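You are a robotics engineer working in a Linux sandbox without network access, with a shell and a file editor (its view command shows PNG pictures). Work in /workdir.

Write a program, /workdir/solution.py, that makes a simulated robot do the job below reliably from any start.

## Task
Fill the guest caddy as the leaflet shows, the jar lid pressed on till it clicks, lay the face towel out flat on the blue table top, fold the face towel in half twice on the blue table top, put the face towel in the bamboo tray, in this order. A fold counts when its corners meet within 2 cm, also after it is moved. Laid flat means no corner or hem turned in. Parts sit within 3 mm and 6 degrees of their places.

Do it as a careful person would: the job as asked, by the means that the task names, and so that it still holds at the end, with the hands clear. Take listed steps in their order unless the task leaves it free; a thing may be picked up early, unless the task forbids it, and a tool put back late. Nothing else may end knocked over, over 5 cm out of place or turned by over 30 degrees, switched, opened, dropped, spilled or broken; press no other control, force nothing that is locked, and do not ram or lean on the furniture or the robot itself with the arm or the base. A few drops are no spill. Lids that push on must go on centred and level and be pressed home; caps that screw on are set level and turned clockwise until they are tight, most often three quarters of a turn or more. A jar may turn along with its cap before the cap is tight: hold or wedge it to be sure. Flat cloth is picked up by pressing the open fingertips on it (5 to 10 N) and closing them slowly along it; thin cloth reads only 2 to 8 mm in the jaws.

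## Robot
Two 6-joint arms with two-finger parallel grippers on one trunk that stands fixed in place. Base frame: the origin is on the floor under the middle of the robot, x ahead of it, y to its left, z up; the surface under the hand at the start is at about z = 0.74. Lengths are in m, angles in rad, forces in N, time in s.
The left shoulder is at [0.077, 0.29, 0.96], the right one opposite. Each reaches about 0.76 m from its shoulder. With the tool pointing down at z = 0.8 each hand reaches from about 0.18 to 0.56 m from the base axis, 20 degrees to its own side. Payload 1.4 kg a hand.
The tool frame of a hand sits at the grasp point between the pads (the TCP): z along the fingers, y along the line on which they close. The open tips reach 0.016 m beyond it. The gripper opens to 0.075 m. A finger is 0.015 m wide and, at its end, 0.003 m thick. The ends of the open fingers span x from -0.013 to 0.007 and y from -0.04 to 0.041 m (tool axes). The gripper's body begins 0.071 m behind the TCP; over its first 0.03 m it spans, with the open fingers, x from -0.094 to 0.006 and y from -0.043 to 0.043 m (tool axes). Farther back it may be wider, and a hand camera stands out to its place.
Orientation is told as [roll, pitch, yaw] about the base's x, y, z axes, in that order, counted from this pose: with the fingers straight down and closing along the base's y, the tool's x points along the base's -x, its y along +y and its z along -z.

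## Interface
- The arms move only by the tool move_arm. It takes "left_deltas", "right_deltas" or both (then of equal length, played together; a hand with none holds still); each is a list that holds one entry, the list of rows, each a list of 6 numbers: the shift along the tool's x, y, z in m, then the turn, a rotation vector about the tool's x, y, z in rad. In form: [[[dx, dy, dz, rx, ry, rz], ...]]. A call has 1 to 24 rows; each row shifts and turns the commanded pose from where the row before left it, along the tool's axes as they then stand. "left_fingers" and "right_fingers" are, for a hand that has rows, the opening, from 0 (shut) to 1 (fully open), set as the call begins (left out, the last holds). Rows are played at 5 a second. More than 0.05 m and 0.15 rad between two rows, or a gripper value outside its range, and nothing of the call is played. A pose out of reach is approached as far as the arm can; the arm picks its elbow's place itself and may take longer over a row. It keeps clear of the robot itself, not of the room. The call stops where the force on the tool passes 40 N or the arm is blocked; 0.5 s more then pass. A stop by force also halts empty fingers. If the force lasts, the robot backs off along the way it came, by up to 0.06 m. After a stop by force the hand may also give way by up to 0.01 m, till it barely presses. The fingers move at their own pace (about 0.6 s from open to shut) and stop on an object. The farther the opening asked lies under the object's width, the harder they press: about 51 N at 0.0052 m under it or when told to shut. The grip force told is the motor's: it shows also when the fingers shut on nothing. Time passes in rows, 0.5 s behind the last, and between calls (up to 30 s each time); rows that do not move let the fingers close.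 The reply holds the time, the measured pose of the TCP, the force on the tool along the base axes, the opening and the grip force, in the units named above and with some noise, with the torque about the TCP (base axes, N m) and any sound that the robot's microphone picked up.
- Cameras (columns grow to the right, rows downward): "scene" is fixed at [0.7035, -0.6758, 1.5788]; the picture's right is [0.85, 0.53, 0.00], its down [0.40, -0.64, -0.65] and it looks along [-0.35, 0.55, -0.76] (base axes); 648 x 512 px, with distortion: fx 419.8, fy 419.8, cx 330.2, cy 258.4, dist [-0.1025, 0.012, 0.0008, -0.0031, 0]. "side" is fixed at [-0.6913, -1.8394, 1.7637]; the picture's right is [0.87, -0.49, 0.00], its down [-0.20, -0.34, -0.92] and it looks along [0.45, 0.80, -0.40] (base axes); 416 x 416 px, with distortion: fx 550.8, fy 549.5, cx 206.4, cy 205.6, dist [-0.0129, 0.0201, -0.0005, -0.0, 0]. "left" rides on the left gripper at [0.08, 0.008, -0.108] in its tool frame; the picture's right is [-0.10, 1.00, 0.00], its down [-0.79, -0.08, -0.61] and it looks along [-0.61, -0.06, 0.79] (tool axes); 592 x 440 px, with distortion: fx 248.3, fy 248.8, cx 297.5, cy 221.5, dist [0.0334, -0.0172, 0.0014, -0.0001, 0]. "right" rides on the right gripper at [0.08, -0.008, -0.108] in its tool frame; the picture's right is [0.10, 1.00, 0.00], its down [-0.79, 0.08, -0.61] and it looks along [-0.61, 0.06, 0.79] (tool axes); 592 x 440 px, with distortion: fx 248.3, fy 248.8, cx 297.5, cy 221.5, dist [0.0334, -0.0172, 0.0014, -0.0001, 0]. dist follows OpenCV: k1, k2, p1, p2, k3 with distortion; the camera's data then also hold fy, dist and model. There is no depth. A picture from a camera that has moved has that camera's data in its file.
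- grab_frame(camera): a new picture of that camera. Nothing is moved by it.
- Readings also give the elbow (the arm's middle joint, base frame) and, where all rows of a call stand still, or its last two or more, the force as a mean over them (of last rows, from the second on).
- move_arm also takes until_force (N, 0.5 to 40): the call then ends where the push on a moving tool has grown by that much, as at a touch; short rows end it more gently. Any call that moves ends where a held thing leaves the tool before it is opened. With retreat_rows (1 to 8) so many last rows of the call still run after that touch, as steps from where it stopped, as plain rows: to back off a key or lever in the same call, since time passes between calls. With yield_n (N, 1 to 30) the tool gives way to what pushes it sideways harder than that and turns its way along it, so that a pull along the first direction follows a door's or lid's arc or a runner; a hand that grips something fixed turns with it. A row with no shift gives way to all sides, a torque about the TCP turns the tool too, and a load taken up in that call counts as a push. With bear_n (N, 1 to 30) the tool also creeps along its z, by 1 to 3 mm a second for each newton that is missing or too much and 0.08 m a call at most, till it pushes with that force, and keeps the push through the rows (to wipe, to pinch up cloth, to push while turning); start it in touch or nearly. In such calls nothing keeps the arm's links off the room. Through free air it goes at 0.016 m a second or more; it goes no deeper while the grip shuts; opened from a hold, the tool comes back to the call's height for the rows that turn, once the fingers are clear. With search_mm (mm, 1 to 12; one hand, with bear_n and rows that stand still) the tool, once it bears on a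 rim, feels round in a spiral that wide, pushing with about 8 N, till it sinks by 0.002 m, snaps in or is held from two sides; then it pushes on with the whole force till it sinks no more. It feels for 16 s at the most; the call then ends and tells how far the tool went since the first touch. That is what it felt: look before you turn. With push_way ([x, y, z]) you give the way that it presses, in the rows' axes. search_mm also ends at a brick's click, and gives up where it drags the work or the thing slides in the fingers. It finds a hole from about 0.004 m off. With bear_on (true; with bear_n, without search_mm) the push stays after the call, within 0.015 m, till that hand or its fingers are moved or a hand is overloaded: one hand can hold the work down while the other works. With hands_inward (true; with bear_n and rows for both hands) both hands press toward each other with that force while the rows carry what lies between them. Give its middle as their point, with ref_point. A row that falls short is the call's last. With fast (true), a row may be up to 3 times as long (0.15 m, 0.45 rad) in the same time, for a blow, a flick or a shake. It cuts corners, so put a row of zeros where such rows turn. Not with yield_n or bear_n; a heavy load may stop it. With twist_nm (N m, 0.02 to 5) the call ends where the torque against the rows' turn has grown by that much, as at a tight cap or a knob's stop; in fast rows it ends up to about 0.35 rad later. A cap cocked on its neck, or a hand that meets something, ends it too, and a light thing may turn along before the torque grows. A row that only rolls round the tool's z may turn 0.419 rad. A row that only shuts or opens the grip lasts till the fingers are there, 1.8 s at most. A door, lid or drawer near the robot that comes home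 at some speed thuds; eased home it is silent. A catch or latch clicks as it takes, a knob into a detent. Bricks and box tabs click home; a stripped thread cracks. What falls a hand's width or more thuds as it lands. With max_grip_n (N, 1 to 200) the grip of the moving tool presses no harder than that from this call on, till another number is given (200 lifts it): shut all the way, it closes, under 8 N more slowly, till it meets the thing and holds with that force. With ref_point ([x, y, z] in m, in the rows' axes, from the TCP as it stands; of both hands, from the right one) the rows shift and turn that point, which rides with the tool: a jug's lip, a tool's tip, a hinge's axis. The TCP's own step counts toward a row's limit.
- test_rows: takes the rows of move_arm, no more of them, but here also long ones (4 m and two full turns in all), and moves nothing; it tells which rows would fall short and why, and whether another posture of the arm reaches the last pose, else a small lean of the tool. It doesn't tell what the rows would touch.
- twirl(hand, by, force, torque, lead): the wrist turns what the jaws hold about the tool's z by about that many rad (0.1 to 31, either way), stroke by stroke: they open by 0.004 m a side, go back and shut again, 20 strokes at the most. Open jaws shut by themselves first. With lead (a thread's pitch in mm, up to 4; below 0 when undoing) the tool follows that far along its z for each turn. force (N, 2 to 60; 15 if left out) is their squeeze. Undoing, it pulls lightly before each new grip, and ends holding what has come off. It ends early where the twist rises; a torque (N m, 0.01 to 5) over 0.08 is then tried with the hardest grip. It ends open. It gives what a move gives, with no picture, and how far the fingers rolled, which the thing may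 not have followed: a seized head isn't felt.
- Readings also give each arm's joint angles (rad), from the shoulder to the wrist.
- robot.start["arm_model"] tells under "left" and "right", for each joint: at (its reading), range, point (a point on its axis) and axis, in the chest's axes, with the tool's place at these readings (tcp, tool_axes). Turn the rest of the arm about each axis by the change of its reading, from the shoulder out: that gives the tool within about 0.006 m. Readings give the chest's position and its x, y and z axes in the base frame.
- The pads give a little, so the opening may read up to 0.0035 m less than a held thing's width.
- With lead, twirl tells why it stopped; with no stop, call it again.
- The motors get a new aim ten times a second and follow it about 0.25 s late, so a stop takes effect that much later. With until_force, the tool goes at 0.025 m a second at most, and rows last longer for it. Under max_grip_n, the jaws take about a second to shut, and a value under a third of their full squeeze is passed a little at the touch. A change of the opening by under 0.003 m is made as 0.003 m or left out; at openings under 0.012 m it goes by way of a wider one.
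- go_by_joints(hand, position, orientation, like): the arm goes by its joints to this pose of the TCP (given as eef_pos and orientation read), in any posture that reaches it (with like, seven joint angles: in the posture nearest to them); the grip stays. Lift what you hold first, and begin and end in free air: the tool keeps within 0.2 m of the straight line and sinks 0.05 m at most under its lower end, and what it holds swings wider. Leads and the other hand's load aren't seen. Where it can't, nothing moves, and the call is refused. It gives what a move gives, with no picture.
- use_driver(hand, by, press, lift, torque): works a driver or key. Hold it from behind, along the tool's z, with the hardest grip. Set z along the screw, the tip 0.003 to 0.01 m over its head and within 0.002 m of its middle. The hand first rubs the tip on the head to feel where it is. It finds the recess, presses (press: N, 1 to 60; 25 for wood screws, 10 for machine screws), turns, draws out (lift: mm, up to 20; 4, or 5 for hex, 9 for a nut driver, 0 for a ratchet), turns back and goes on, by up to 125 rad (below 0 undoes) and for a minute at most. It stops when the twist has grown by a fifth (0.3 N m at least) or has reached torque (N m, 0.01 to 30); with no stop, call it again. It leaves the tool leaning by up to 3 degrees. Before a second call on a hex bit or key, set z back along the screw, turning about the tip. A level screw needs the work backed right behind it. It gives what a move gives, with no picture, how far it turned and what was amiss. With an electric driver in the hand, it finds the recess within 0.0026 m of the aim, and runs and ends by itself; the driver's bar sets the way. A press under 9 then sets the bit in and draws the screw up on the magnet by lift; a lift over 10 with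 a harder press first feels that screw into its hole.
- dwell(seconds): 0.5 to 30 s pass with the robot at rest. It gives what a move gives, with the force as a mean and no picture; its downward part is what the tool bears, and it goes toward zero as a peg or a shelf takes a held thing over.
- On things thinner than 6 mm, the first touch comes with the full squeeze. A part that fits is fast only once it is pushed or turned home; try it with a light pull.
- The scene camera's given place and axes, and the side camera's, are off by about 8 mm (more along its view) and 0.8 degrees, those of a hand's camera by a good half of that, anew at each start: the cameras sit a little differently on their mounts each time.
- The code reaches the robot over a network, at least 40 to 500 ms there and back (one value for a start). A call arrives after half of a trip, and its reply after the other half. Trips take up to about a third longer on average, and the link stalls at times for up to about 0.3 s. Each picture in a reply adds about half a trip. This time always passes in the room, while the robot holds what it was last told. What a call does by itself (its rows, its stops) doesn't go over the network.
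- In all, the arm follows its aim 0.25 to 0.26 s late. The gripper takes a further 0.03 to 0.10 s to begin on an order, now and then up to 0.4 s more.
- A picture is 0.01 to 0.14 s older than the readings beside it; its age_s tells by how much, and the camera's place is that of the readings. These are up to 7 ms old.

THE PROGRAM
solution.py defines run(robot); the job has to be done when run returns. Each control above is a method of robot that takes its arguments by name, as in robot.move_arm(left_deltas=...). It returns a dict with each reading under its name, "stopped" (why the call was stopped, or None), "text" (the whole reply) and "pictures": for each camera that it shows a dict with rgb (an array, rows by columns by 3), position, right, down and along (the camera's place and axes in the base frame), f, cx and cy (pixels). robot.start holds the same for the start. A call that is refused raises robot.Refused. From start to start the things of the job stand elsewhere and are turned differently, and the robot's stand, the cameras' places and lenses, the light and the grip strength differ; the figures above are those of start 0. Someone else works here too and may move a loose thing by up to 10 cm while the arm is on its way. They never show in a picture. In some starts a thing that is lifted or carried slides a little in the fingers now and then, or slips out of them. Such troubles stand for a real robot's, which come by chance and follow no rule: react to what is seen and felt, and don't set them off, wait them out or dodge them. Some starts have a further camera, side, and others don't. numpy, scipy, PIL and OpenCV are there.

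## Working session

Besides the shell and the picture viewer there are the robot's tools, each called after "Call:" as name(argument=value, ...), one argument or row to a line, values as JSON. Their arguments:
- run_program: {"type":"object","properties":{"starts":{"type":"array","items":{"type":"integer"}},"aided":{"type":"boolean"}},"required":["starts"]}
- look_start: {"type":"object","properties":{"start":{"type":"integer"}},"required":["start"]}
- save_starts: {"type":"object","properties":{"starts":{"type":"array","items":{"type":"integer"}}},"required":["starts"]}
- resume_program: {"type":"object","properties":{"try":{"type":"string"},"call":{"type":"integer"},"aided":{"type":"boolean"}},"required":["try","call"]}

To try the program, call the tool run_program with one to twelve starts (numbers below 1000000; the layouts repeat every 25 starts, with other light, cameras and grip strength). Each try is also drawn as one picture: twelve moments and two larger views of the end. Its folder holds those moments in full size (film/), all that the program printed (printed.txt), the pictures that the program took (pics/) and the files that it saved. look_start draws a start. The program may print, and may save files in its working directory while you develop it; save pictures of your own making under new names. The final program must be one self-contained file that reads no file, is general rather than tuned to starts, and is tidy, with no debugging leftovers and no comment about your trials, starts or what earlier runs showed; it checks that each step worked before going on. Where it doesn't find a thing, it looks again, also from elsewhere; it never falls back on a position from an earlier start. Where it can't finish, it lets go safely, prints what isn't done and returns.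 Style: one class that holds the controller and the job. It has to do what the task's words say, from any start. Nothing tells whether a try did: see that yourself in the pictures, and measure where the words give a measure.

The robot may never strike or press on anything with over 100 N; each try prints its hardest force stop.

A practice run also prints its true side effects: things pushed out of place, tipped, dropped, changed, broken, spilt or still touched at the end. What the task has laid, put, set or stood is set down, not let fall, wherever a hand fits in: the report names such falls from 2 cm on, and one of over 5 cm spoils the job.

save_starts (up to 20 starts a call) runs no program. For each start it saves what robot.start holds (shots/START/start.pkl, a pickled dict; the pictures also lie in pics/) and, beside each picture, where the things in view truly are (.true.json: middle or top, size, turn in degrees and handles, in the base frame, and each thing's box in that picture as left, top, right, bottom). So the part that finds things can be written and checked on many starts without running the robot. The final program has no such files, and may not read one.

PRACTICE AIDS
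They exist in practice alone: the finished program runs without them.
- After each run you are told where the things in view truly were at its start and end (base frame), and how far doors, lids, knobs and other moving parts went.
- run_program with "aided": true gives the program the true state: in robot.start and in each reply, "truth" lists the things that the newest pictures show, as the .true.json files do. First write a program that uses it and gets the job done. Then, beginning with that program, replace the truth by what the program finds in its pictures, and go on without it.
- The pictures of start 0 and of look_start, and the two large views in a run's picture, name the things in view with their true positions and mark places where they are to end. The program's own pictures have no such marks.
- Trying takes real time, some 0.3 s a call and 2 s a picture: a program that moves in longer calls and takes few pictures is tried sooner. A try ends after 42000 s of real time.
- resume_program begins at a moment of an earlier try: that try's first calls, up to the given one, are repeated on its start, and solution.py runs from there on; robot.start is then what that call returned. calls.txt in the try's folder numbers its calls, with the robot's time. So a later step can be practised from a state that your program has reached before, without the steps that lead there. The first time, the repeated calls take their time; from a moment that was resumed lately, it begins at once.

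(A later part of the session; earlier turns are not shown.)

```bash
cd /workdir; ls src dev | head -120; wc -l src/*.py; ls runs | tail -15
```

```text
dev:
base.py
build.sh
cam.py
colstat.py
do1.txt
do2.txt
do3.txt
do4.txt
drops.py
e1.py
e2.py
e3.py
e3x.py
ed.py
errm.py
f1p.py
f2.py
firsts.py
folds.py
harness.py
hp.py
last.sh
lays.py
ld.py
lg.sh
lib.py
lk.py
looks_052.pkl
looks_053.pkl
looks_054.pkl
looks_055.pkl
mk_held.py
mk_looks.py
mk_tab.py
montage.py
pics.py
qc.py
qc_052.pkl
qc_053.pkl
qc_055.pkl
rr.sh
rs.py
rs2.py
see.sh
seq.sh
sights.py
sim.py
smoke.py
snaps.sh
spy.py
src_050
src_054
src_055
src_056
src_057
src_old_api
stack.py
t_a.py
t_arms.py
t_ch.py
t_cl.py
t_cl2.py
t_cor.py
t_dry.py
t_err.py
t_ev.py
t_f1.py
t_f1s.py
t_f2.py
t_f3.py
t_fall.py
t_filt.py
t_fing.py
t_flat.py
t_flat2.py
t_flip.py
t_fric.py
t_full.py
t_h3.py
t_half.py
t_half2.py
t_half3.py
t_hang.py
t_heap.py
t_held.py
t_held2.py
t_held3.py
t_held4.py
t_hv.py
t_js.py
t_kp.py
t_lab.py
t_lag.py
t_lag2.py
t_lag3.py
t_lay.py
t_lay2.py
t_lays.py
t_leaf.py
t_looks.py
t_low.py
t_miss.py
t_near.py
t_ov.py
t_own.py
t_pe.py
t_pin.py
t_pj.py
t_plan.py
t_plan2.py
t_plan3.py
t_press.py
t_put.py
t_qc.py
t_raw.py
t_res.py
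t_ridge.py
t_right.py
t_room.py
    28 src/00_head.py
   139 src/10_geom.py
   117 src/20_shapes.py
   318 src/30_vision.py
   253 src/35_cloth.py
   123 src/37_body.py
   219 src/50_core.py
   130 src/55_move.py
   138 src/57_plan.py
   133 src/60_find.py
   329 src/65_parts.py
   596 src/70_towel.py
    30 src/90_job.py
  2553 total
057_start390
057_start401
057_start406
057_start415
057_start426
057_start431
058_start301
059_start301
060_start301
061_start301
062_start301
063_start301
064_start301
065_start301
066_start301
```

```bash
cd /workdir; cat src/70_towel.py
```

```text
    # ------------------------------------------------------------------------ handling cloth

    def see_towel(self, points, z=CLOTH):
        """The towel's whole outline, from as many places as that takes; it is expected at points."""
        views, cloth = [], None
        for hand in ("right", "left") * 3:
            wider = points + 0.02 * unit(points - points.mean(0))
            self.park(OTHER[hand])
            self.travel({hand: self.vantage(hand, np.insert(wider, 2, TABLE, 1))}, OPENING)
            views.append(self.look(hand))
            cloth = cloth_outline(views, z)
            if cloth is None:
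                points = self.towel_place() + [0.03, 0.15 * (len(views) % 3 - 1)]
            elif cloth.seen.mean() < 0.985:
                beyond = cloth.points[~cloth.seen][::5]
                points = np.vstack([beyond + 0.02 * unit(beyond - cloth.middle), cloth.points[::60]])
            elif len(views) < 2 and all(neat_corners(cloth, lie) is None for lie in (FLAT, HALF, QUARTER)):
                points = cloth.points[::20]
            else:
                break
        if cloth is None:
            raise Trouble("cannot find the towel")
        low, high = cloth.points.min(0), cloth.points.max(0)
        self.heap = solid(at((low + high) / 2, TABLE), np.eye(3), (*(high - low) / 2, 0.04))
        return cloth

    def towel_place(self):
        """Corners of the freest square for the flat towel: near left, near right, far right and
        far left."""
        solids, best = self.solids(), (-np.inf, None)
        columns = [Record(**{**vars(box), "half": box.half + 0.1 * UP}) for box in solids]
        square = TOWEL * SQUARE
        sheet = block(square[1:3, 0] + [0.0, DRAG / 2], square[2:, 1], (0.0, 0.0), 0.02)
        camera = block((-0.025, 0.045), (0.21, 0.26), (0.075, 0.075))   # as the left side is taken
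        shoulders = np.array([self.arms[hand].points[0, :2] for hand in HANDS + HANDS[::-1]])
        edge = self.table_front or self.things["tray"].p[0] - SHAPES["tray"].size[0]
        front = max(edge + 0.01, STAND.half[0] + 0.03)
        wanted = [0.025 if box is self.leaflet else 0.02 + 1.3 * box.half[2] for box in solids]
        for x, y, yaw in product(front + np.arange(0.15, 0.24, 0.005), np.arange(-0.3, 0.15, 0.007),
                                 (0.0, -0.1, 0.1, -0.2)):
            turn = yawed(yaw).T
            corners = square @ turn[:2, :2] + [x, y]
            far = norm(corners - shoulders).max()
            near = corners[:, 0].min()
            value = min(near - front, 0.022) + 0.15 * min(near, 0.28) - 0.4 * max(far - 0.62, 0.0) \
                - 0.01 * far - 0.04 * abs(yaw)
            if value > best[0]:
                room = gaps(sheet @ turn + [x, y, CLOTH], columns)
                value -= (0.4 * np.maximum(wanted - room, 0) + 2 * np.maximum(0.008 - room, 0)).sum()
                value -= 0.5 * max(0.01 - gaps(camera @ turn + [x, y, CLOTH], solids).min(), 0)
                best = max(best, (value, corners), key=lambda option: option[0])
        return best[1]

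    def tip(self, hand):
        p, axes = self.pose(hand)
        return p + axes @ TIP

    def attitude(self, hand):
        """Yaw, pitch and roll of a hand."""
        p, axes = self.pose(hand)
        yaw, roll, back = Rotation.from_matrix(axes @ DOWN).as_euler("ZXY")
        return np.array([self.facing(hand, p, yaw), -back, roll])

    def facing(self, hand, p, yaw):
        """The same yaw, counted within half a turn of the arm's bearing."""
        return self.bearing(hand, p) + wrap(yaw - self.bearing(hand, p))

    def off_tray(self, points):
        """How far each of the points lies outside the tray's rim."""
        tray = self.things["tray"]
        return np.abs((points - tray.p[:2]) @ tray.axes[:2, :2]).max(1) - SHAPES["tray"].size[0]

    def astride_rim(self, pose, opening):
        """Whether the tray's rim would be between the ends of the open fingers, or under one."""
        p, axes = pose
        off = self.off_tray((p + axes @ TIP + np.outer([-0.5, 0.5], opening * axes[:, 1]))[:, :2])
        return off.min() < 0.007 and off.max() > -0.017

    def spot(self, hand, corners, tip, yaw, rolls=(0.0,), opening=PINCH, pitches=PITCHES, but=()):
        """The fingers' ends at a place by some corners, the hand as upright as can be; or None."""
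        yaw = self.facing(hand, tip, yaw)
        for lean, pitch, roll in sorted((abs(pitch) + 4 * abs(roll), pitch, roll)
                                        for pitch, roll in product(pitches, rolls)):
            pose = tip_at(tip, tool_axes(yaw, pitch, roll))
            if not self.astride_rim(pose, opening + 0.008) \
                    and self.room(hand, pose, opening, 0.04, self.solids(*but)) > 0.006:
                return Record(corners=[Record(**vars(corner)) for corner in corners], tip=tip,
                              attitude=np.array([yaw, pitch, roll]),
                              choices=(yaw, rolls, opening, pitches, but),
                              cost=lean + 0.1 * abs(yaw - self.bearing(hand, tip)))
        return None

    def aloft(self, hand, tips, attitudes):
        """Poses with the fingers' ends at the tips, leaning where the arm needs it."""
        def pose(i, lean):
            across = turned_left(unit(tips[i][:2] - self.arms[hand].points[0, :2]))
            return tip_at(tips[i], rot(-lean * at(across, 0.0)) @ tool_axes(*attitudes[i]))

        def least_lean(i):
            leans = sorted(np.arange(-0.6, 1.5, 0.1), key=abs)
            for solids in (self.solids("tray"), []):
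                for lean in leans:
                    if self.room(hand, pose(i, lean), 0.01, 0.0, solids) > 0.005:
                        return lean
            return 0.0

        leans = np.array([least_lean(i) for i in range(len(tips))])
        slope = 0.1 * np.abs(np.arange(len(tips))[:, None] - np.arange(len(tips)))
        leans = np.maximum((leans - slope).max(1), 0.0) + np.minimum((leans + slope).min(1), 0.0)
        return [pose(i, lean) for i, lean in enumerate(leans)]

    def carry(self, lines, attitudes, step, **options):
        """Takes the fingers' ends along lines of as many points, in step with each other, while
        each hand turns evenly to an attitude."""
        lines = {hand: np.array([self.tip(hand), *line]) for hand, line in lines.items()}
        turns = {hand: (self.attitude(hand), attitudes[hand]) for hand in lines}
        run = np.cumsum([0.0, *np.max([norm(np.diff(line, axis=0)) for line in lines.values()], 0)])
        count = max(run[-1] / step, *(norm(last - first) / 0.12 for first, last in turns.values()))
        shares = np.linspace(0.0, 1.0, int(count) + 2)[1:]
        stop = self.move({hand: self.aloft(
            hand, np.column_stack([np.interp(shares * run[-1], run, values) for values in line.T]),
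            turns[hand][0] + np.outer(shares, turns[hand][1] - turns[hand][0]))
            for hand, line in lines.items()}, step=0.07, **options)
        if stop:
            raise Trouble(stop)

    def sight(self, spots, finder, opening=PINCH):
        """Looks at the spots' corners from just above, and moves the spots along with them.  Gives
        the last view."""
        for _ in range(2):
            self.travel({hand: self.aloft(
                hand, [at(np.mean([c.xy + INSET * c.inward for c in spot.corners], 0), CLOTH + 0.055)],
                [spot.attitude * [1, 1, 0]])[0] for hand, spot in spots.items()}, opening)
            moved = 0.0
            for hand, spot in spots.items():
                view, shifts = self.look(hand), []
                for corner in spot.corners:
                    with suppress(Trouble):
                        shifts.append(finder(view, corner) - corner.xy)
                if not shifts:
                    raise Trouble("the towel is not where it was seen")
                agree = norm(shifts[0] - shifts[-1]) < 0.018
                shift = np.mean(shifts, 0) if agree else min(shifts, key=norm)
                spot.tip, moved = spot.tip + at(shift, 0.0), max(moved, norm(shift))
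                for corner in spot.corners:
                    corner.xy = corner.xy + shift
                spot.attitude = (self.spot(hand, spot.corners, spot.tip, *spot.choices) or spot).attitude
            if moved < 0.015:
                break
        return view

    def press_on(self, poses, opening, force, over):
        """Sets open fingers down at poses, from a well found place so high over them."""
        if any(self.astride_rim(pose, opening) for pose in poses.values()):
            raise Trouble("the towel is too close to the tray's rim")
        self.move({hand: [raised(pose, 0.04), raised(pose, over)] for hand, pose in poses.items()},
                  step=0.02, fingers=dict.fromkeys(poses, opening))
        for hand, pose in poses.items():
            self.settle(hand, raised(pose, over), 0.0015, 2)
        stop = self.move({hand: [pose] for hand, pose in poses.items()}, step=0.008, press=force,
                         rest=1)
        if stop:
            raise Trouble(stop)

    def holds_cloth(self, hand, layers=1):
        return SQUEEZED[layers] < self.reading[hand + "_opening"] < 0.026

    def pinch(self, spots, finder=near_corner, tries=3, opening=PINCH):
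        """Presses the open fingers on the cloth and shuts them; after a miss, farther in."""
        for _ in range(tries):
            self.sight(spots, finder, opening)
            poses = {hand: pose_of(spot) for hand, spot in spots.items()}
            self.press_on(poses, opening, 6.0, 0.03)
            self.grip(dict.fromkeys(spots, 0.0), max_grip_n=50.0)
            self.move({hand: [raised(pose, 0.015)] for hand, pose in poses.items()}, step=0.01)
            spots = {hand: spot for hand, spot in spots.items() if not self.holds_cloth(hand)}
            if not spots:
                return
            self.withdraw(spots)
            for spot in spots.values():
                spot.tip = spot.tip + at(0.006 * np.mean([c.inward for c in spot.corners], 0), 0.0)
        raise Trouble("missed the towel")

    def edge_spot(self, corner, inward, along, roll, opening):
        """Where the right hand begins to scoop an edge, so far along it from a corner: the
        hand leans, so that one finger stands on the table outside and the other on the cloth."""
        tip = at(corner + along + (opening / 2 * np.cos(roll) - 0.008) * inward,
                 TABLE + opening / 2 * abs(np.sin(roll)))
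        spot = self.spot("right", [Record(xy=corner, inward=unit(inward + unit(along)))], tip,
                         heading(np.sign(roll) * inward) - np.pi / 2, [roll], opening, but=["tray"])
        if spot is None:
            raise Trouble("no way to take the towel's edge")
        self.park("left")
        return spot

    def scoop(self, spot, inward, layers, opening, depth, end_roll=None, rise=0.8):
        """The right hand takes all layers at an edge: its lower finger slides so deep under them
        as the fingers shut.  Gives the way from the spot's corner to the fingers."""
        hand, thickness = "right", LAYER * layers
        self.sight({hand: spot}, partial(square_corner, z=TABLE + thickness / 2 + 0.002), OPENING)
        p, axes = pose_of(spot)
        self.press_on({hand: (p, axes)}, opening, 7.0, thickness + 0.004)
        lower = spot.tip - (opening / 2 - 0.002) * np.sign(spot.attitude[2]) * axes[:, 1]
        q = reach(self.true_arm(hand), *tip_at(
            lower + at((depth + 0.008) * inward, rise * thickness - 0.002),
            tool_axes(*spot.attitude[:2], end_roll or spot.attitude[2])))[0]
        way = q + self.give(hand, q, -7.0 * UP) - self.aims[hand]
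        stop = self.play({hand: self.aims[hand] + np.outer([0.4, 0.8, 1.0, 1.0, 1.0], way)},
                         {hand: 0.0}, max_grip_n=50.0)
        if stop or not self.holds_cloth(hand, layers):
            self.let_slip({hand: -(depth + 0.008) * inward}, 0.8 * opening)
            raise Trouble(stop or "missed a layer of the towel")
        return self.tip(hand)[:2] - spot.corners[0].xy

    def let_slip(self, outwards, opening=0.03):
        """Opens the fingers a little and draws them off the cloth, so far outwards and then up."""
        self.grip(dict.fromkeys(outwards, opening), rows=2)
        self.carry({hand: [self.tip(hand) + at(share * way, rise)
                           for share, rise in ((0.45, 0.003), (1.0, 0.015), (1.3, 0.06))]
                    for hand, way in outwards.items()},
                   {hand: self.attitude(hand) for hand in outwards}, 0.009)

    def withdraw(self, hands):
        """Opens the fingers and lifts the hands clear of the cloth."""
        self.grip(dict.fromkeys(hands, PINCH), rows=2)
        self.move({hand: [self.lifted(hand, self.pose(hand), 0.84)] for hand in hands}, step=0.02)

    def put_cloth_down(self, square, ends=HANDS):
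        """Draws out over the square what still hangs from the hands, and lets go of it; ends
        tells which hand goes to the near left corner and which to the near right."""
        hanging = [hand for hand in HANDS if self.holds_cloth(hand) and self.tip(hand)[2] > TABLE + 0.04]
        lines, ahead = {}, unit(square[3] - square[0])
        for hand, corner in zip(ends, corners_of(square)):
            # Cloth that hangs from one corner is drawn on the slant, which squares one of its hems.
            way, most = (ahead, 0.24) if len(hanging) > 1 else (1.13 * corner.inward - 0.2 * ahead, 0.34)
            xy, z = corner.xy + 0.04 * corner.inward, self.tip(hand)[2]
            far = next((far for far in np.arange(min(z - TABLE, most), 0.0, -0.02)
                        if norm(xy + far * way - self.arms[hand].points[0, :2]) < 0.68), 0.0)
            lines[hand] = [at(xy + far * way, z), at(xy, TABLE + 0.02)]
        with suppress(Trouble):
            if hanging:
                self.carry({hand: lines[hand] for hand in hanging},
                           {hand: self.attitude(hand) * [1, 0, 0] for hand in hanging}, 0.02)
        with suppress(Trouble):
            self.withdraw(HANDS)

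    # ------------------------------------------------------------------------ spreading the towel

    def take_spot(self, hand, corner, twist, inset=INSET, but=()):
        tip = at(corner.xy + inset * corner.inward, CLOTH)
        yaw = heading(corner.inward) + SIDE[hand] * twist
        rolls = np.sign(np.sin(self.bearing(hand, tip) - yaw)) * np.array([0.0, 0.12, 0.24])
        return self.spot(hand, [corner], tip, yaw, rolls, but=but)

    def put_spot(self, hand, corner, twist):
        """Where a hand that took a corner with this twist has it just above its place."""
        yaw = heading(corner.inward) + SIDE[hand] * twist
        shutting = yawed(yaw)[:2, 1]
        across = np.sign(shutting @ corner.inward) * shutting
        tip = at(corner.xy + (INSET + 0.003) * corner.inward + BITE * across, TABLE + 0.015)
        spot = self.spot(hand, [corner], tip, yaw, opening=0.025)
< truncated lines 263-341 >
...          self.tried.append(corner.xy)
                self.park(OTHER[hand])
                self.pinch({hand: take})
                xy, middle = self.tip(hand)[:2], square.mean(0)
                yaw = self.bearing(hand, middle) if height > 0.1 else take.attitude[0]
                self.carry({hand: [at(xy + share * height * (middle - xy), TABLE + rise * height)
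                                   for share, rise in ((0.8, 0.4), (2.0, 1.0))]},
                           {hand: np.array([yaw, 0.0, 0.0])}, 0.025)
                self.put_cloth_down(square, HANDS[::1 if end in (None, hand) else -1])
                return hand
        raise Trouble("no way to take the towel")

    def times_tried(self, xy):
        return sum(norm(xy - place) < 0.04 for place in self.tried)

    def shake_out(self, cloth, square, avoided, inset=INSET + 0.004):
        """Lets the towel hang from a corner that lies far from a place, and draws it out anew."""
        corners = cloth_corners(cloth) + [Record(xy=xy, inward=unit(cloth.middle - xy), doubt=3.0)
                                          for xy in cloth.points[::80]]
        corners.sort(key=lambda c: c.doubt + 2 * self.times_tried(c.xy) - 10 * norm(c.xy - avoided))
        self.tried = [self.tip(self.tug(corners, square, 0.36, inset))[:2]]

    def spread_out(self, cloth, square):
        """One step towards a flat towel: lays it out by a hem, draws in a hem that is too far off,
        or shakes it out by the end that trailed, which is a true corner as a rule."""
        share, found = cloth.area / TOWEL ** 2, hems(cloth)
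        for hem in found:   # what has left the towel far from flat was rather a crease than a hem
            hem.doubt += self.times_tried(hem.middle) * np.interp(share, [0.8, 0.93], [2.1, 0.25])
        found.sort(key=lambda hem: hem.doubt)
        near = [hem for hem in found[:2] if hem.doubt < 2.0
                and unit(hem.ends[1].xy - hem.ends[0].xy) @ unit(square[1] - square[0]) > 0.5]
        plan = self.best_lay(found, square)
        if plan:
            self.tried.append(np.mean([plan[hand].take.corners[0].xy for hand in HANDS], 0))
            self.lay(plan, square)
            self.tried += 2 * [square[:2].mean(0)]
        elif near:
            self.tried.append(near[0].middle)
            hand, corner = max(zip(HANDS, near[0].ends),
                               key=lambda end: norm(self.arms[end[0]].points[0, :2] - end[1].xy))
            self.tug([corner], square, 0.05, end=hand)
        elif len(self.tried) > 2 and share < 0.56:   # it lies doubled
            self.shake_out(cloth, square, self.tried[-1], DEEP)
        else:
            self.shake_out(cloth, square, self.tried[-1] if self.tried else cloth.middle)

    # ------------------------------------------------------------------------ folding the towel

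    def crease_place(self, square):
        """The middle of the first crease and the way from there to the hems: close to the tray,
        and turned where the right hand needs that to get round the left end."""
        rim = self.things["tray"].p[1] + SHAPES["tray"].size[1]
        ahead = yawed(np.clip(2.5 * (rim + 0.34), 0.0, 0.3))[:2, 0]
        corner = [max(square[:2, 0].min(), STAND.half[0] + 0.15) + TOWEL * ahead[1],
                  max(rim + 0.045 - 0.075 * ahead[1], -0.36)]
        return corner + TOWEL / 2 * turned_left(ahead), ahead

    def side_spot(self, hand, near, far, inward):
        """Where a hand draws up a ridge across the middle of the side between two corners."""
        middle, away = (near.xy + far.xy) / 2, unit(far.xy - near.xy)
        ends = [Record(xy=middle + sign * 0.151 * away, inward=end.inward)
                for sign, end in ((-1, near), (1, far))]
        for inset, twist in SIDE_HOLDS:
            spot = self.spot(hand, ends, at(middle + inset * inward + 0.002 * away, CLOTH),
                             heading(inward) + twist, pitches=(0.3, 0.45, 0.6, 0.7))
            if spot:
                return spot
        raise Trouble("no way to take the towel's side")

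    def fold_once(self, flat, square):
        """Both hands lift the towel by the middles of its sides and lay it down doubled, its
        crease towards the robot.  Gives the corners where it is to be expected."""
        corners, across = corners_of(flat), leftwards(flat)
        spots = {"left": self.side_spot("left", corners[0], corners[3], -across),
                 "right": self.side_spot("right", corners[1], corners[2], across)}
        self.pinch(spots, square_corner, 1, 0.04)
        if any(self.reading[hand + "_opening"] > 0.0065 for hand in HANDS):
            raise Trouble("the towel is pleated between the fingers")
        span = norm(self.tip("left") - self.tip("right"))
        crease, ahead = self.crease_place(square)
        left = turned_left(ahead)

        def along(*stations):
            return {hand: [at(crease + SIDE[hand] * span / 2 * left + far * ahead, TABLE + height)
                           for far, height in stations] for hand in HANDS}

        def leaning(roll):
            return {hand: np.array([heading(ahead) - SIDE[hand] * np.pi / 2, spot.attitude[1],
                                    SIDE[hand] * roll]) for hand, spot in spots.items()}

        lines = swung([self.tip(hand) for hand in HANDS],
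                      [line[0] for line in along((0.235, 0.0)).values()], (0.0, 0.0, 0.3, 0.65, 1.0))
        self.carry({hand: [*map(at, line, TABLE + np.array([0.06, 0.15, 0.165, 0.165, 0.165]))]
                    for hand, line in zip(HANDS, lines)}, leaning(0.2), 0.015, rest=6)
        self.carry(along((0.225, 0.15), (0.155, 0.118), (0.118, 0.1)), leaning(0.55), 0.012)
        self.carry(along((0.058, 0.045), (0.03, 0.024), (0.005, 0.016)), leaning(0.7), 0.012)
        self.let_slip({hand: -0.025 * ahead + SIDE[hand] * 0.012 * left for hand in HANDS})
        return crease + TOWEL / 2 * np.array([left, -left, ahead - left, ahead + left])

    def fold_again(self, half, square):
        """The right hand turns the left half of the doubled towel over onto the right half."""
        hand, left, opening = "right", leftwards(half), 0.048
        ahead = -turned_left(left)
        spot = self.edge_spot(half[3], -left, -0.05 * ahead, -0.25, opening)
        bite, beside = self.scoop(spot, -left, 2, opening, 0.044) @ np.array([-left, ahead]).T
        goal, start = Record(xy=half[2], inward=unit(left - ahead)), self.tip(hand)

        def arc(shares):
            end = at(goal.xy + (beside + 0.001) * ahead + 0.017 * left, TABLE + 0.02)
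            return [start + share * (end - start) + 0.095 * np.sin(np.pi * share) * UP
                    for share in shares]

        def leaning(roll):
            return {hand: np.array([*spot.attitude[:2], roll])}

        put_roll = next((roll for roll in np.arange(0.85, 0.35, -0.1) if self.room(
            hand, tip_at(arc([1.0])[0], tool_axes(*leaning(roll)[hand])), 0.024, 0.0,
            self.solids()) > 0.003), 0.35)
        self.carry({hand: arc(np.linspace(0.05, 0.5, 10))}, leaning(0.25), 0.015)
        goal.xy = square_corner(self.look(hand), goal, HALF.level)
        self.carry({hand: arc(np.linspace(0.55, 1.0, 10))}, leaning(put_roll), 0.012)
        self.let_slip({hand: -(bite + 0.004) * left}, 0.024)
        return goal.xy + TOWEL / 2 * np.array([left - ahead, -ahead, 0 * ahead, left])

    def tray_ways(self):
        """The ways ahead and to the left along the tray's rims."""
        ahead = yawed(wrap(heading(self.things["tray"].axes[:, 0]), np.pi / 2))[:2, 0]
        return ahead, turned_left(ahead)

    def stroke(self, quarter, *stations):
        """Sets the shut fingers on the folded towel and leads them by stations: how far from where
        they came down, and how high.  On the way to the second they turn it square to the tray."""
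        start = quarter.mean(0) + 0.02 * unit(quarter[2] - quarter[1])
        ways = [leftwards(quarter)] + [self.tray_ways()[1]] * len(stations)
        spots = [self.spot("right", [], at(start + shift, TABLE + height), heading(way) - np.pi / 2,
                           opening=0.0, but=["tray"]) for (shift, height), way in zip(stations, ways)]
        if None in spots:
            raise Trouble("no way to stroke the towel")
        poses = [pose_of(spot) for spot in spots]
        self.park("left")
        self.travel({"right": raised(poses[0], 0.045)}, 0.0)
        stop = self.go("right", *poses, raised(poses[-1], 0.025), raised(poses[-1], 0.045), step=0.01)
        if stop:
            raise Trouble(stop)

    def free_corner(self, quarter, level):
        """Where the outermost layers of the folded towel end at its far right corner, and the way
        from there to the corner of its top layer."""
        spot = self.spot("right", corners_of(quarter)[2:3], at(quarter.mean(0), level),
                         heading(leftwards(quarter)) - np.pi / 2, but=["tray"])
        if spot is None:
            raise Trouble("no way to look at the towel's corners")
        view = self.sight({"right": spot}, partial(square_corner, z=level + 0.002), OPENING)
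        corner = spot.corners[0]
        return corner.xy, top_corner(view, corner, level + 0.009) - corner.xy

    def square_up(self, quarter):
        """Evens the layers of the folded towel against the outside of the tray.  Gives its corners."""
        tray, (ahead, left) = self.things["tray"].p[:2], self.tray_ways()
        middle = (tray + np.clip((quarter.mean(0) - tray) @ ahead, -0.05, 0.0) * ahead
                  + (SHAPES["tray"].size[1] + norm(quarter[3] - quarter[2]) / 2) * left)
        shift = middle - quarter.mean(0)
        self.stroke(quarter, (0.0, FIRM), (shift, FIRM), (shift, LIGHT), (shift - NUDGE * left, LIGHT))
        quarter = middle + TOWEL / 2 * SQUARE @ [ahead, left]
        corner, gap = self.free_corner(quarter, QUARTER.level)
        if norm(gap) > MISMATCH:
            raise Trouble("the towel's corners do not meet")
        return quarter + corner - quarter[2]

    def lift_folded(self, quarter, opening=0.06, roll=0.43, depth=0.04, side=0.015):
        """Lifts the folded towel by its near side, out where the arm is soft enough to press on the
        table.  Gives how far from its near and right sides it is held, and the hand's pitch."""
        hand, (ahead, left) = "right", self.tray_ways()
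        if quarter[1, 0] < 0.39:
            shift = (0.405 - quarter[1, 0]) * ahead + 0.012 * left
            self.stroke(quarter, (0.0, FIRM), (shift, FIRM))
            quarter = quarter + shift
        spot = self.edge_spot(quarter[1], ahead, (0.05 + side) * left, roll, opening)
        bite, beside = self.scoop(spot, ahead, 4, opening, depth) @ np.array([ahead, left]).T
        self.carry({hand: [self.tip(hand) + at(far * ahead, height) for far, height in
                           ((0.02, 0.06), (0.07, 0.16 - bite), (0.09, 0.2 - bite))]},
                   {hand: np.array([*spot.attitude[:2], 0.22])}, 0.015)
        if not self.holds_cloth(hand, 4):
            raise Trouble("a layer of the towel has slipped out")
        return bite, beside, spot.attitude[1]

    def put_in_tray(self, quarter, square):
        """Evens the folded towel, lifts it and draws it out in the tray as it lay."""
        hand, above = "right", self.things["tray"].p + [-0.07, 0.0, 0.22]
        self.travel({hand: self.lifted(hand, (above, tool_axes(0.0, 0.1)), 0.0)}, OPENING)
        if "tray" not in self.look(hand).landmarks:
            del self.things["tray"]
            self.find(["tray"], [hand])
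        bite, beside, pitch = self.lift_folded(self.square_up(quarter))
        tray, (ahead, left), hanging = self.things["tray"].p[:2], self.tray_ways(), 0.15 - bite
        end = tray + (bite - 0.084) * ahead + (beside - 0.068) * left

        def lead(stations, roll, step, **options):
            self.carry({hand: [at(end + share * hanging * ahead, TABLE + height)
                               for share, height in stations]},
                       {hand: np.array([heading(ahead) - np.pi / 2, pitch, roll])}, step, **options)

        lead([(1.14, hanging + 0.06)], 0.3, 0.02, rest=3)
        lead([(1.14, hanging + 0.03), (0.87, 0.92 * hanging), (0.38, 0.48 * hanging), (0.13, 0.035),
              (0.0, 0.027)], 0.5, 0.012)
        self.let_slip({hand: -(bite + 0.002) * ahead})
        return tray + 0.17 * SQUARE

    def tuck_in(self, stored):
        """Where the layers of the towel in the tray end apart, evens them against the rims at that
        corner.  Tells whether it had to."""
        corner, gap = self.free_corner(stored, STORED.level)
        if norm(gap) > MISMATCH - 0.004:
            ahead, left = self.tray_ways()
            shift = self.things["tray"].p[:2] + 0.098 * (ahead - left) - corner
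            self.stroke(stored, *((way, LIGHT + 0.005) for way in (0.0, shift, shift - 1.2 * gap)))
            return True
        return False

    def in_place(self, cloth, lie, slack):
        """Whether the towel is in the tray when stored, and else wholly on the table."""
        off = self.off_tray(cloth.points)
        if lie is STORED:
            return off.max() < 0.003 + slack
        overhang = (self.table_front or 0.0) - cloth.points[:, 0].min()
        return max(overhang - 0.005, -off.min()) < 4 * slack + 0.01 * (lie is not FLAT)

    def do_towel(self):
        """Looks after each step whether the towel lies as it should.  A step that has left it as it
        was is tried again; where it has come to lie otherwise, all begins anew."""
        steps = (self.fold_once, self.fold_again, self.put_in_tray)
        square = self.towel_place()
        points, done, tries = square + [0.04, 0.0], 0, 0
        for look in range(60):
            lie, slack = (FLAT, HALF, QUARTER, STORED)[done], 0.0002 * max(look - 25, 0)
            try:
                cloth = self.see_towel(points, lie.level)
                points, corners = cloth.points[::20], neat_corners(cloth, lie, slack)
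                if corners is not None and self.in_place(cloth, lie, slack) and tries < 4:
                    tries, self.tried = tries + 1, []
                    if lie is not STORED:
                        points = steps[done](corners, square)
                        done, tries = done + 1, 0
                    elif not self.tuck_in(corners):
                        return
                    continue
                points = square = self.towel_place()
                done, tries = 0, 0
                if lie is FLAT:
                    self.spread_out(cloth, square)
                else:   # by the corner at which its layers are free
                    self.shake_out(cloth, square, cloth.middle + [-0.1, 0.1], DEEP)
            except Trouble as trouble:
                print("Towel:", trouble)
                self.put_cloth_down(square)
        raise Trouble("the towel is not folded and in the tray")
```

```bash
cd /workdir; sed -n 255,345p src/70_towel.py; cat src/90_job.py
```

```text
    def put_spot(self, hand, corner, twist):
        """Where a hand that took a corner with this twist has it just above its place."""
        yaw = heading(corner.inward) + SIDE[hand] * twist
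        shutting = yawed(yaw)[:2, 1]
        across = np.sign(shutting @ corner.inward) * shutting
        tip = at(corner.xy + (INSET + 0.003) * corner.inward + BITE * across, TABLE + 0.015)
        spot = self.spot(hand, [corner], tip, yaw, opening=0.025)
        return spot and Record(**vars(spot), outward=-0.018 * across)

    def pair(self, options):
        """The cheapest of each hand's options that keep the arms apart on their way; or None."""
        shares = np.linspace(0.0, 1.0, 4)
        for plan in sorted((dict(zip(options, choice)) for choice in product(*options.values())),
                           key=plan_cost):
            takes, puts = ([getattr(plan[hand], end) for hand in HANDS] for end in ("take", "put"))
            lines = swung([spot.tip for spot in takes], [spot.tip for spot in puts], shares)
            if all(self.apart({hand: tip_at(at(line[i], CLOTH), tool_axes(
                    *take.attitude + share * (put.attitude - take.attitude)))
                    for hand, line, take, put in zip(HANDS, lines, takes, puts)}, PINCH) > 0.02
                   for i, share in enumerate(shares)):
                return plan
        return None

    def plan_lay(self, hem, square):
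        """How the hands take a hem and lay it along the near side of the square; or None.  With
        its ends the other way round, the towel is turned over."""
        plans = []
        for over in (0, 1):
            options = {hand: [] for hand in HANDS}
            for hand, end, goal in zip(HANDS, np.roll(hem.ends, over), corners_of(square)):
                for twist, cost in TWISTS.items():
                    take = self.take_spot(hand, end, twist + over * np.pi / 2)
                    put = take and self.put_spot(hand, goal, twist)
                    if put:
                        cost *= max(1.0, end.turn / 1.6)
                        options[hand].append(Record(take=take, put=put,
                                                    cost=cost + take.cost + put.cost + 0.3 * over))
            plans.append(self.pair(options))
        return min(filter(None, plans), key=plan_cost, default=None)

    def best_lay(self, found, square):
        """The plan for the hem that is the surest and the easiest to take; or None."""
        best = (4.0, None)
        for hem in found[:6]:
            plan = hem.doubt < best[0] - 0.2 and self.plan_lay(hem, square)
            if plan and hem.doubt + 0.4 * plan_cost(plan) < best[0]:
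                best = hem.doubt + 0.4 * plan_cost(plan), plan
        return best[1]

    def lay(self, plan, square):
        """Lifts the towel by a hem till it hangs, and draws it out on the table towards the robot."""
        takes, puts = ({hand: getattr(plan[hand], end) for hand in HANDS} for end in ("take", "put"))
        ahead = unit(square[3] - square[0])
        lengths = {hand: (square[3] - puts[hand].tip[:2]) @ ahead for hand in HANDS}

        def over(hand, far, height):
            return at(puts[hand].tip[:2] + far * ahead, TABLE + height)

        beyond = next((far for far in np.arange(DRAG + 0.025, 0.02, -0.01) if all(
            norm((over(hand, lengths[hand] + far, 0.0) - self.arms[hand].points[0])[:2]) < 0.695
            for hand in HANDS)), 0.02)
        self.pinch(takes)
        lines = swung([self.tip(hand) for hand in HANDS], [over(hand, 0.12, 0.0) for hand in HANDS],
                      (0.0, 0.3, 0.65, 1.0))
        tops = {hand: np.array([(self.bearing(hand, over(hand, 0.3, 0.0)) + 2 * put.attitude[0]) / 3,
                                0.0, 0.0]) for hand, put in puts.items()}
        self.carry({hand: [*map(at, line, TABLE + np.array([0.06, 0.11, 0.15, 0.19])),
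                           over(hand, 0.2, 0.33), over(hand, lengths[hand] + beyond, 0.31)]
                    for hand, line in zip(HANDS, lines)}, tops, 0.025, rest=6)
        self.carry({hand: [over(hand, *station) for station in (
            (length + beyond, length + 0.025), (length + beyond - 0.005, length + 0.01),
            (length + beyond - 0.105, length - 0.035), (0.05, 0.04), (0.02, 0.02), (0.0, 0.015))]
            for hand, length in lengths.items()}, {hand: puts[hand].attitude for hand in HANDS}, 0.02)
        self.let_slip({hand: put.outward for hand, put in puts.items()})

    def tug(self, corners, square, height, inset=INSET + 0.004, end=None):
        """Lifts the towel so high by the first of the corners that a hand can take, and draws it
        to an end of the square's near side, by default that hand's own.  Gives that hand."""
        for corner in corners:
            hands = sorted(HANDS, key=lambda hand: norm(self.arms[hand].points[0, :2] - corner.xy))
            takes = [(take.cost + TWISTS[twist] + hands.index(hand), hand, take)
                     for hand, twist in product(hands, TWISTS)
                     if (take := self.take_spot(hand, corner, twist, inset, ["tray"]))]
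            if takes:
                _, hand, take = min(takes, key=lambda option: option[0])
                self.tried.append(corner.xy)
                self.park(OTHER[hand])
                self.pinch({hand: take})
                xy, middle = self.tip(hand)[:2], square.mean(0)
                yaw = self.bearing(hand, middle) if height > 0.1 else take.attitude[0]

    # ------------------------------------------------------------------------ the job

    def look_around(self):
        with suppress(Trouble):
            self.find([*LANDMARK, *SEATS], HANDS)
        if any(name not in self.things for name in LANDMARK):
            raise Trouble("cannot find the caddy and the tray")
        self.park("right")

    def do_job(self):
        steps = [("find the things", self.look_around)]
        steps += [(f"put the {name} in its place", partial(self.seat_part, name)) for name in SEATS]
        steps += [("fold the towel and put it in the tray", self.do_towel)]
        try:
            while steps:
                steps[0][1]()
                del steps[0]
        except (Trouble, self.robot.Refused) as trouble:
            print(f"Giving up: {trouble}.  Not done:", "; ".join(words for words, _ in steps))
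        else:
            print("The job is done.")
        with suppress(Trouble, self.robot.Refused):
            if self.held:
                self.free_hand()
            self.park(*HANDS)


def run(robot):
    GuestCaddyJob(robot).do_job()
```

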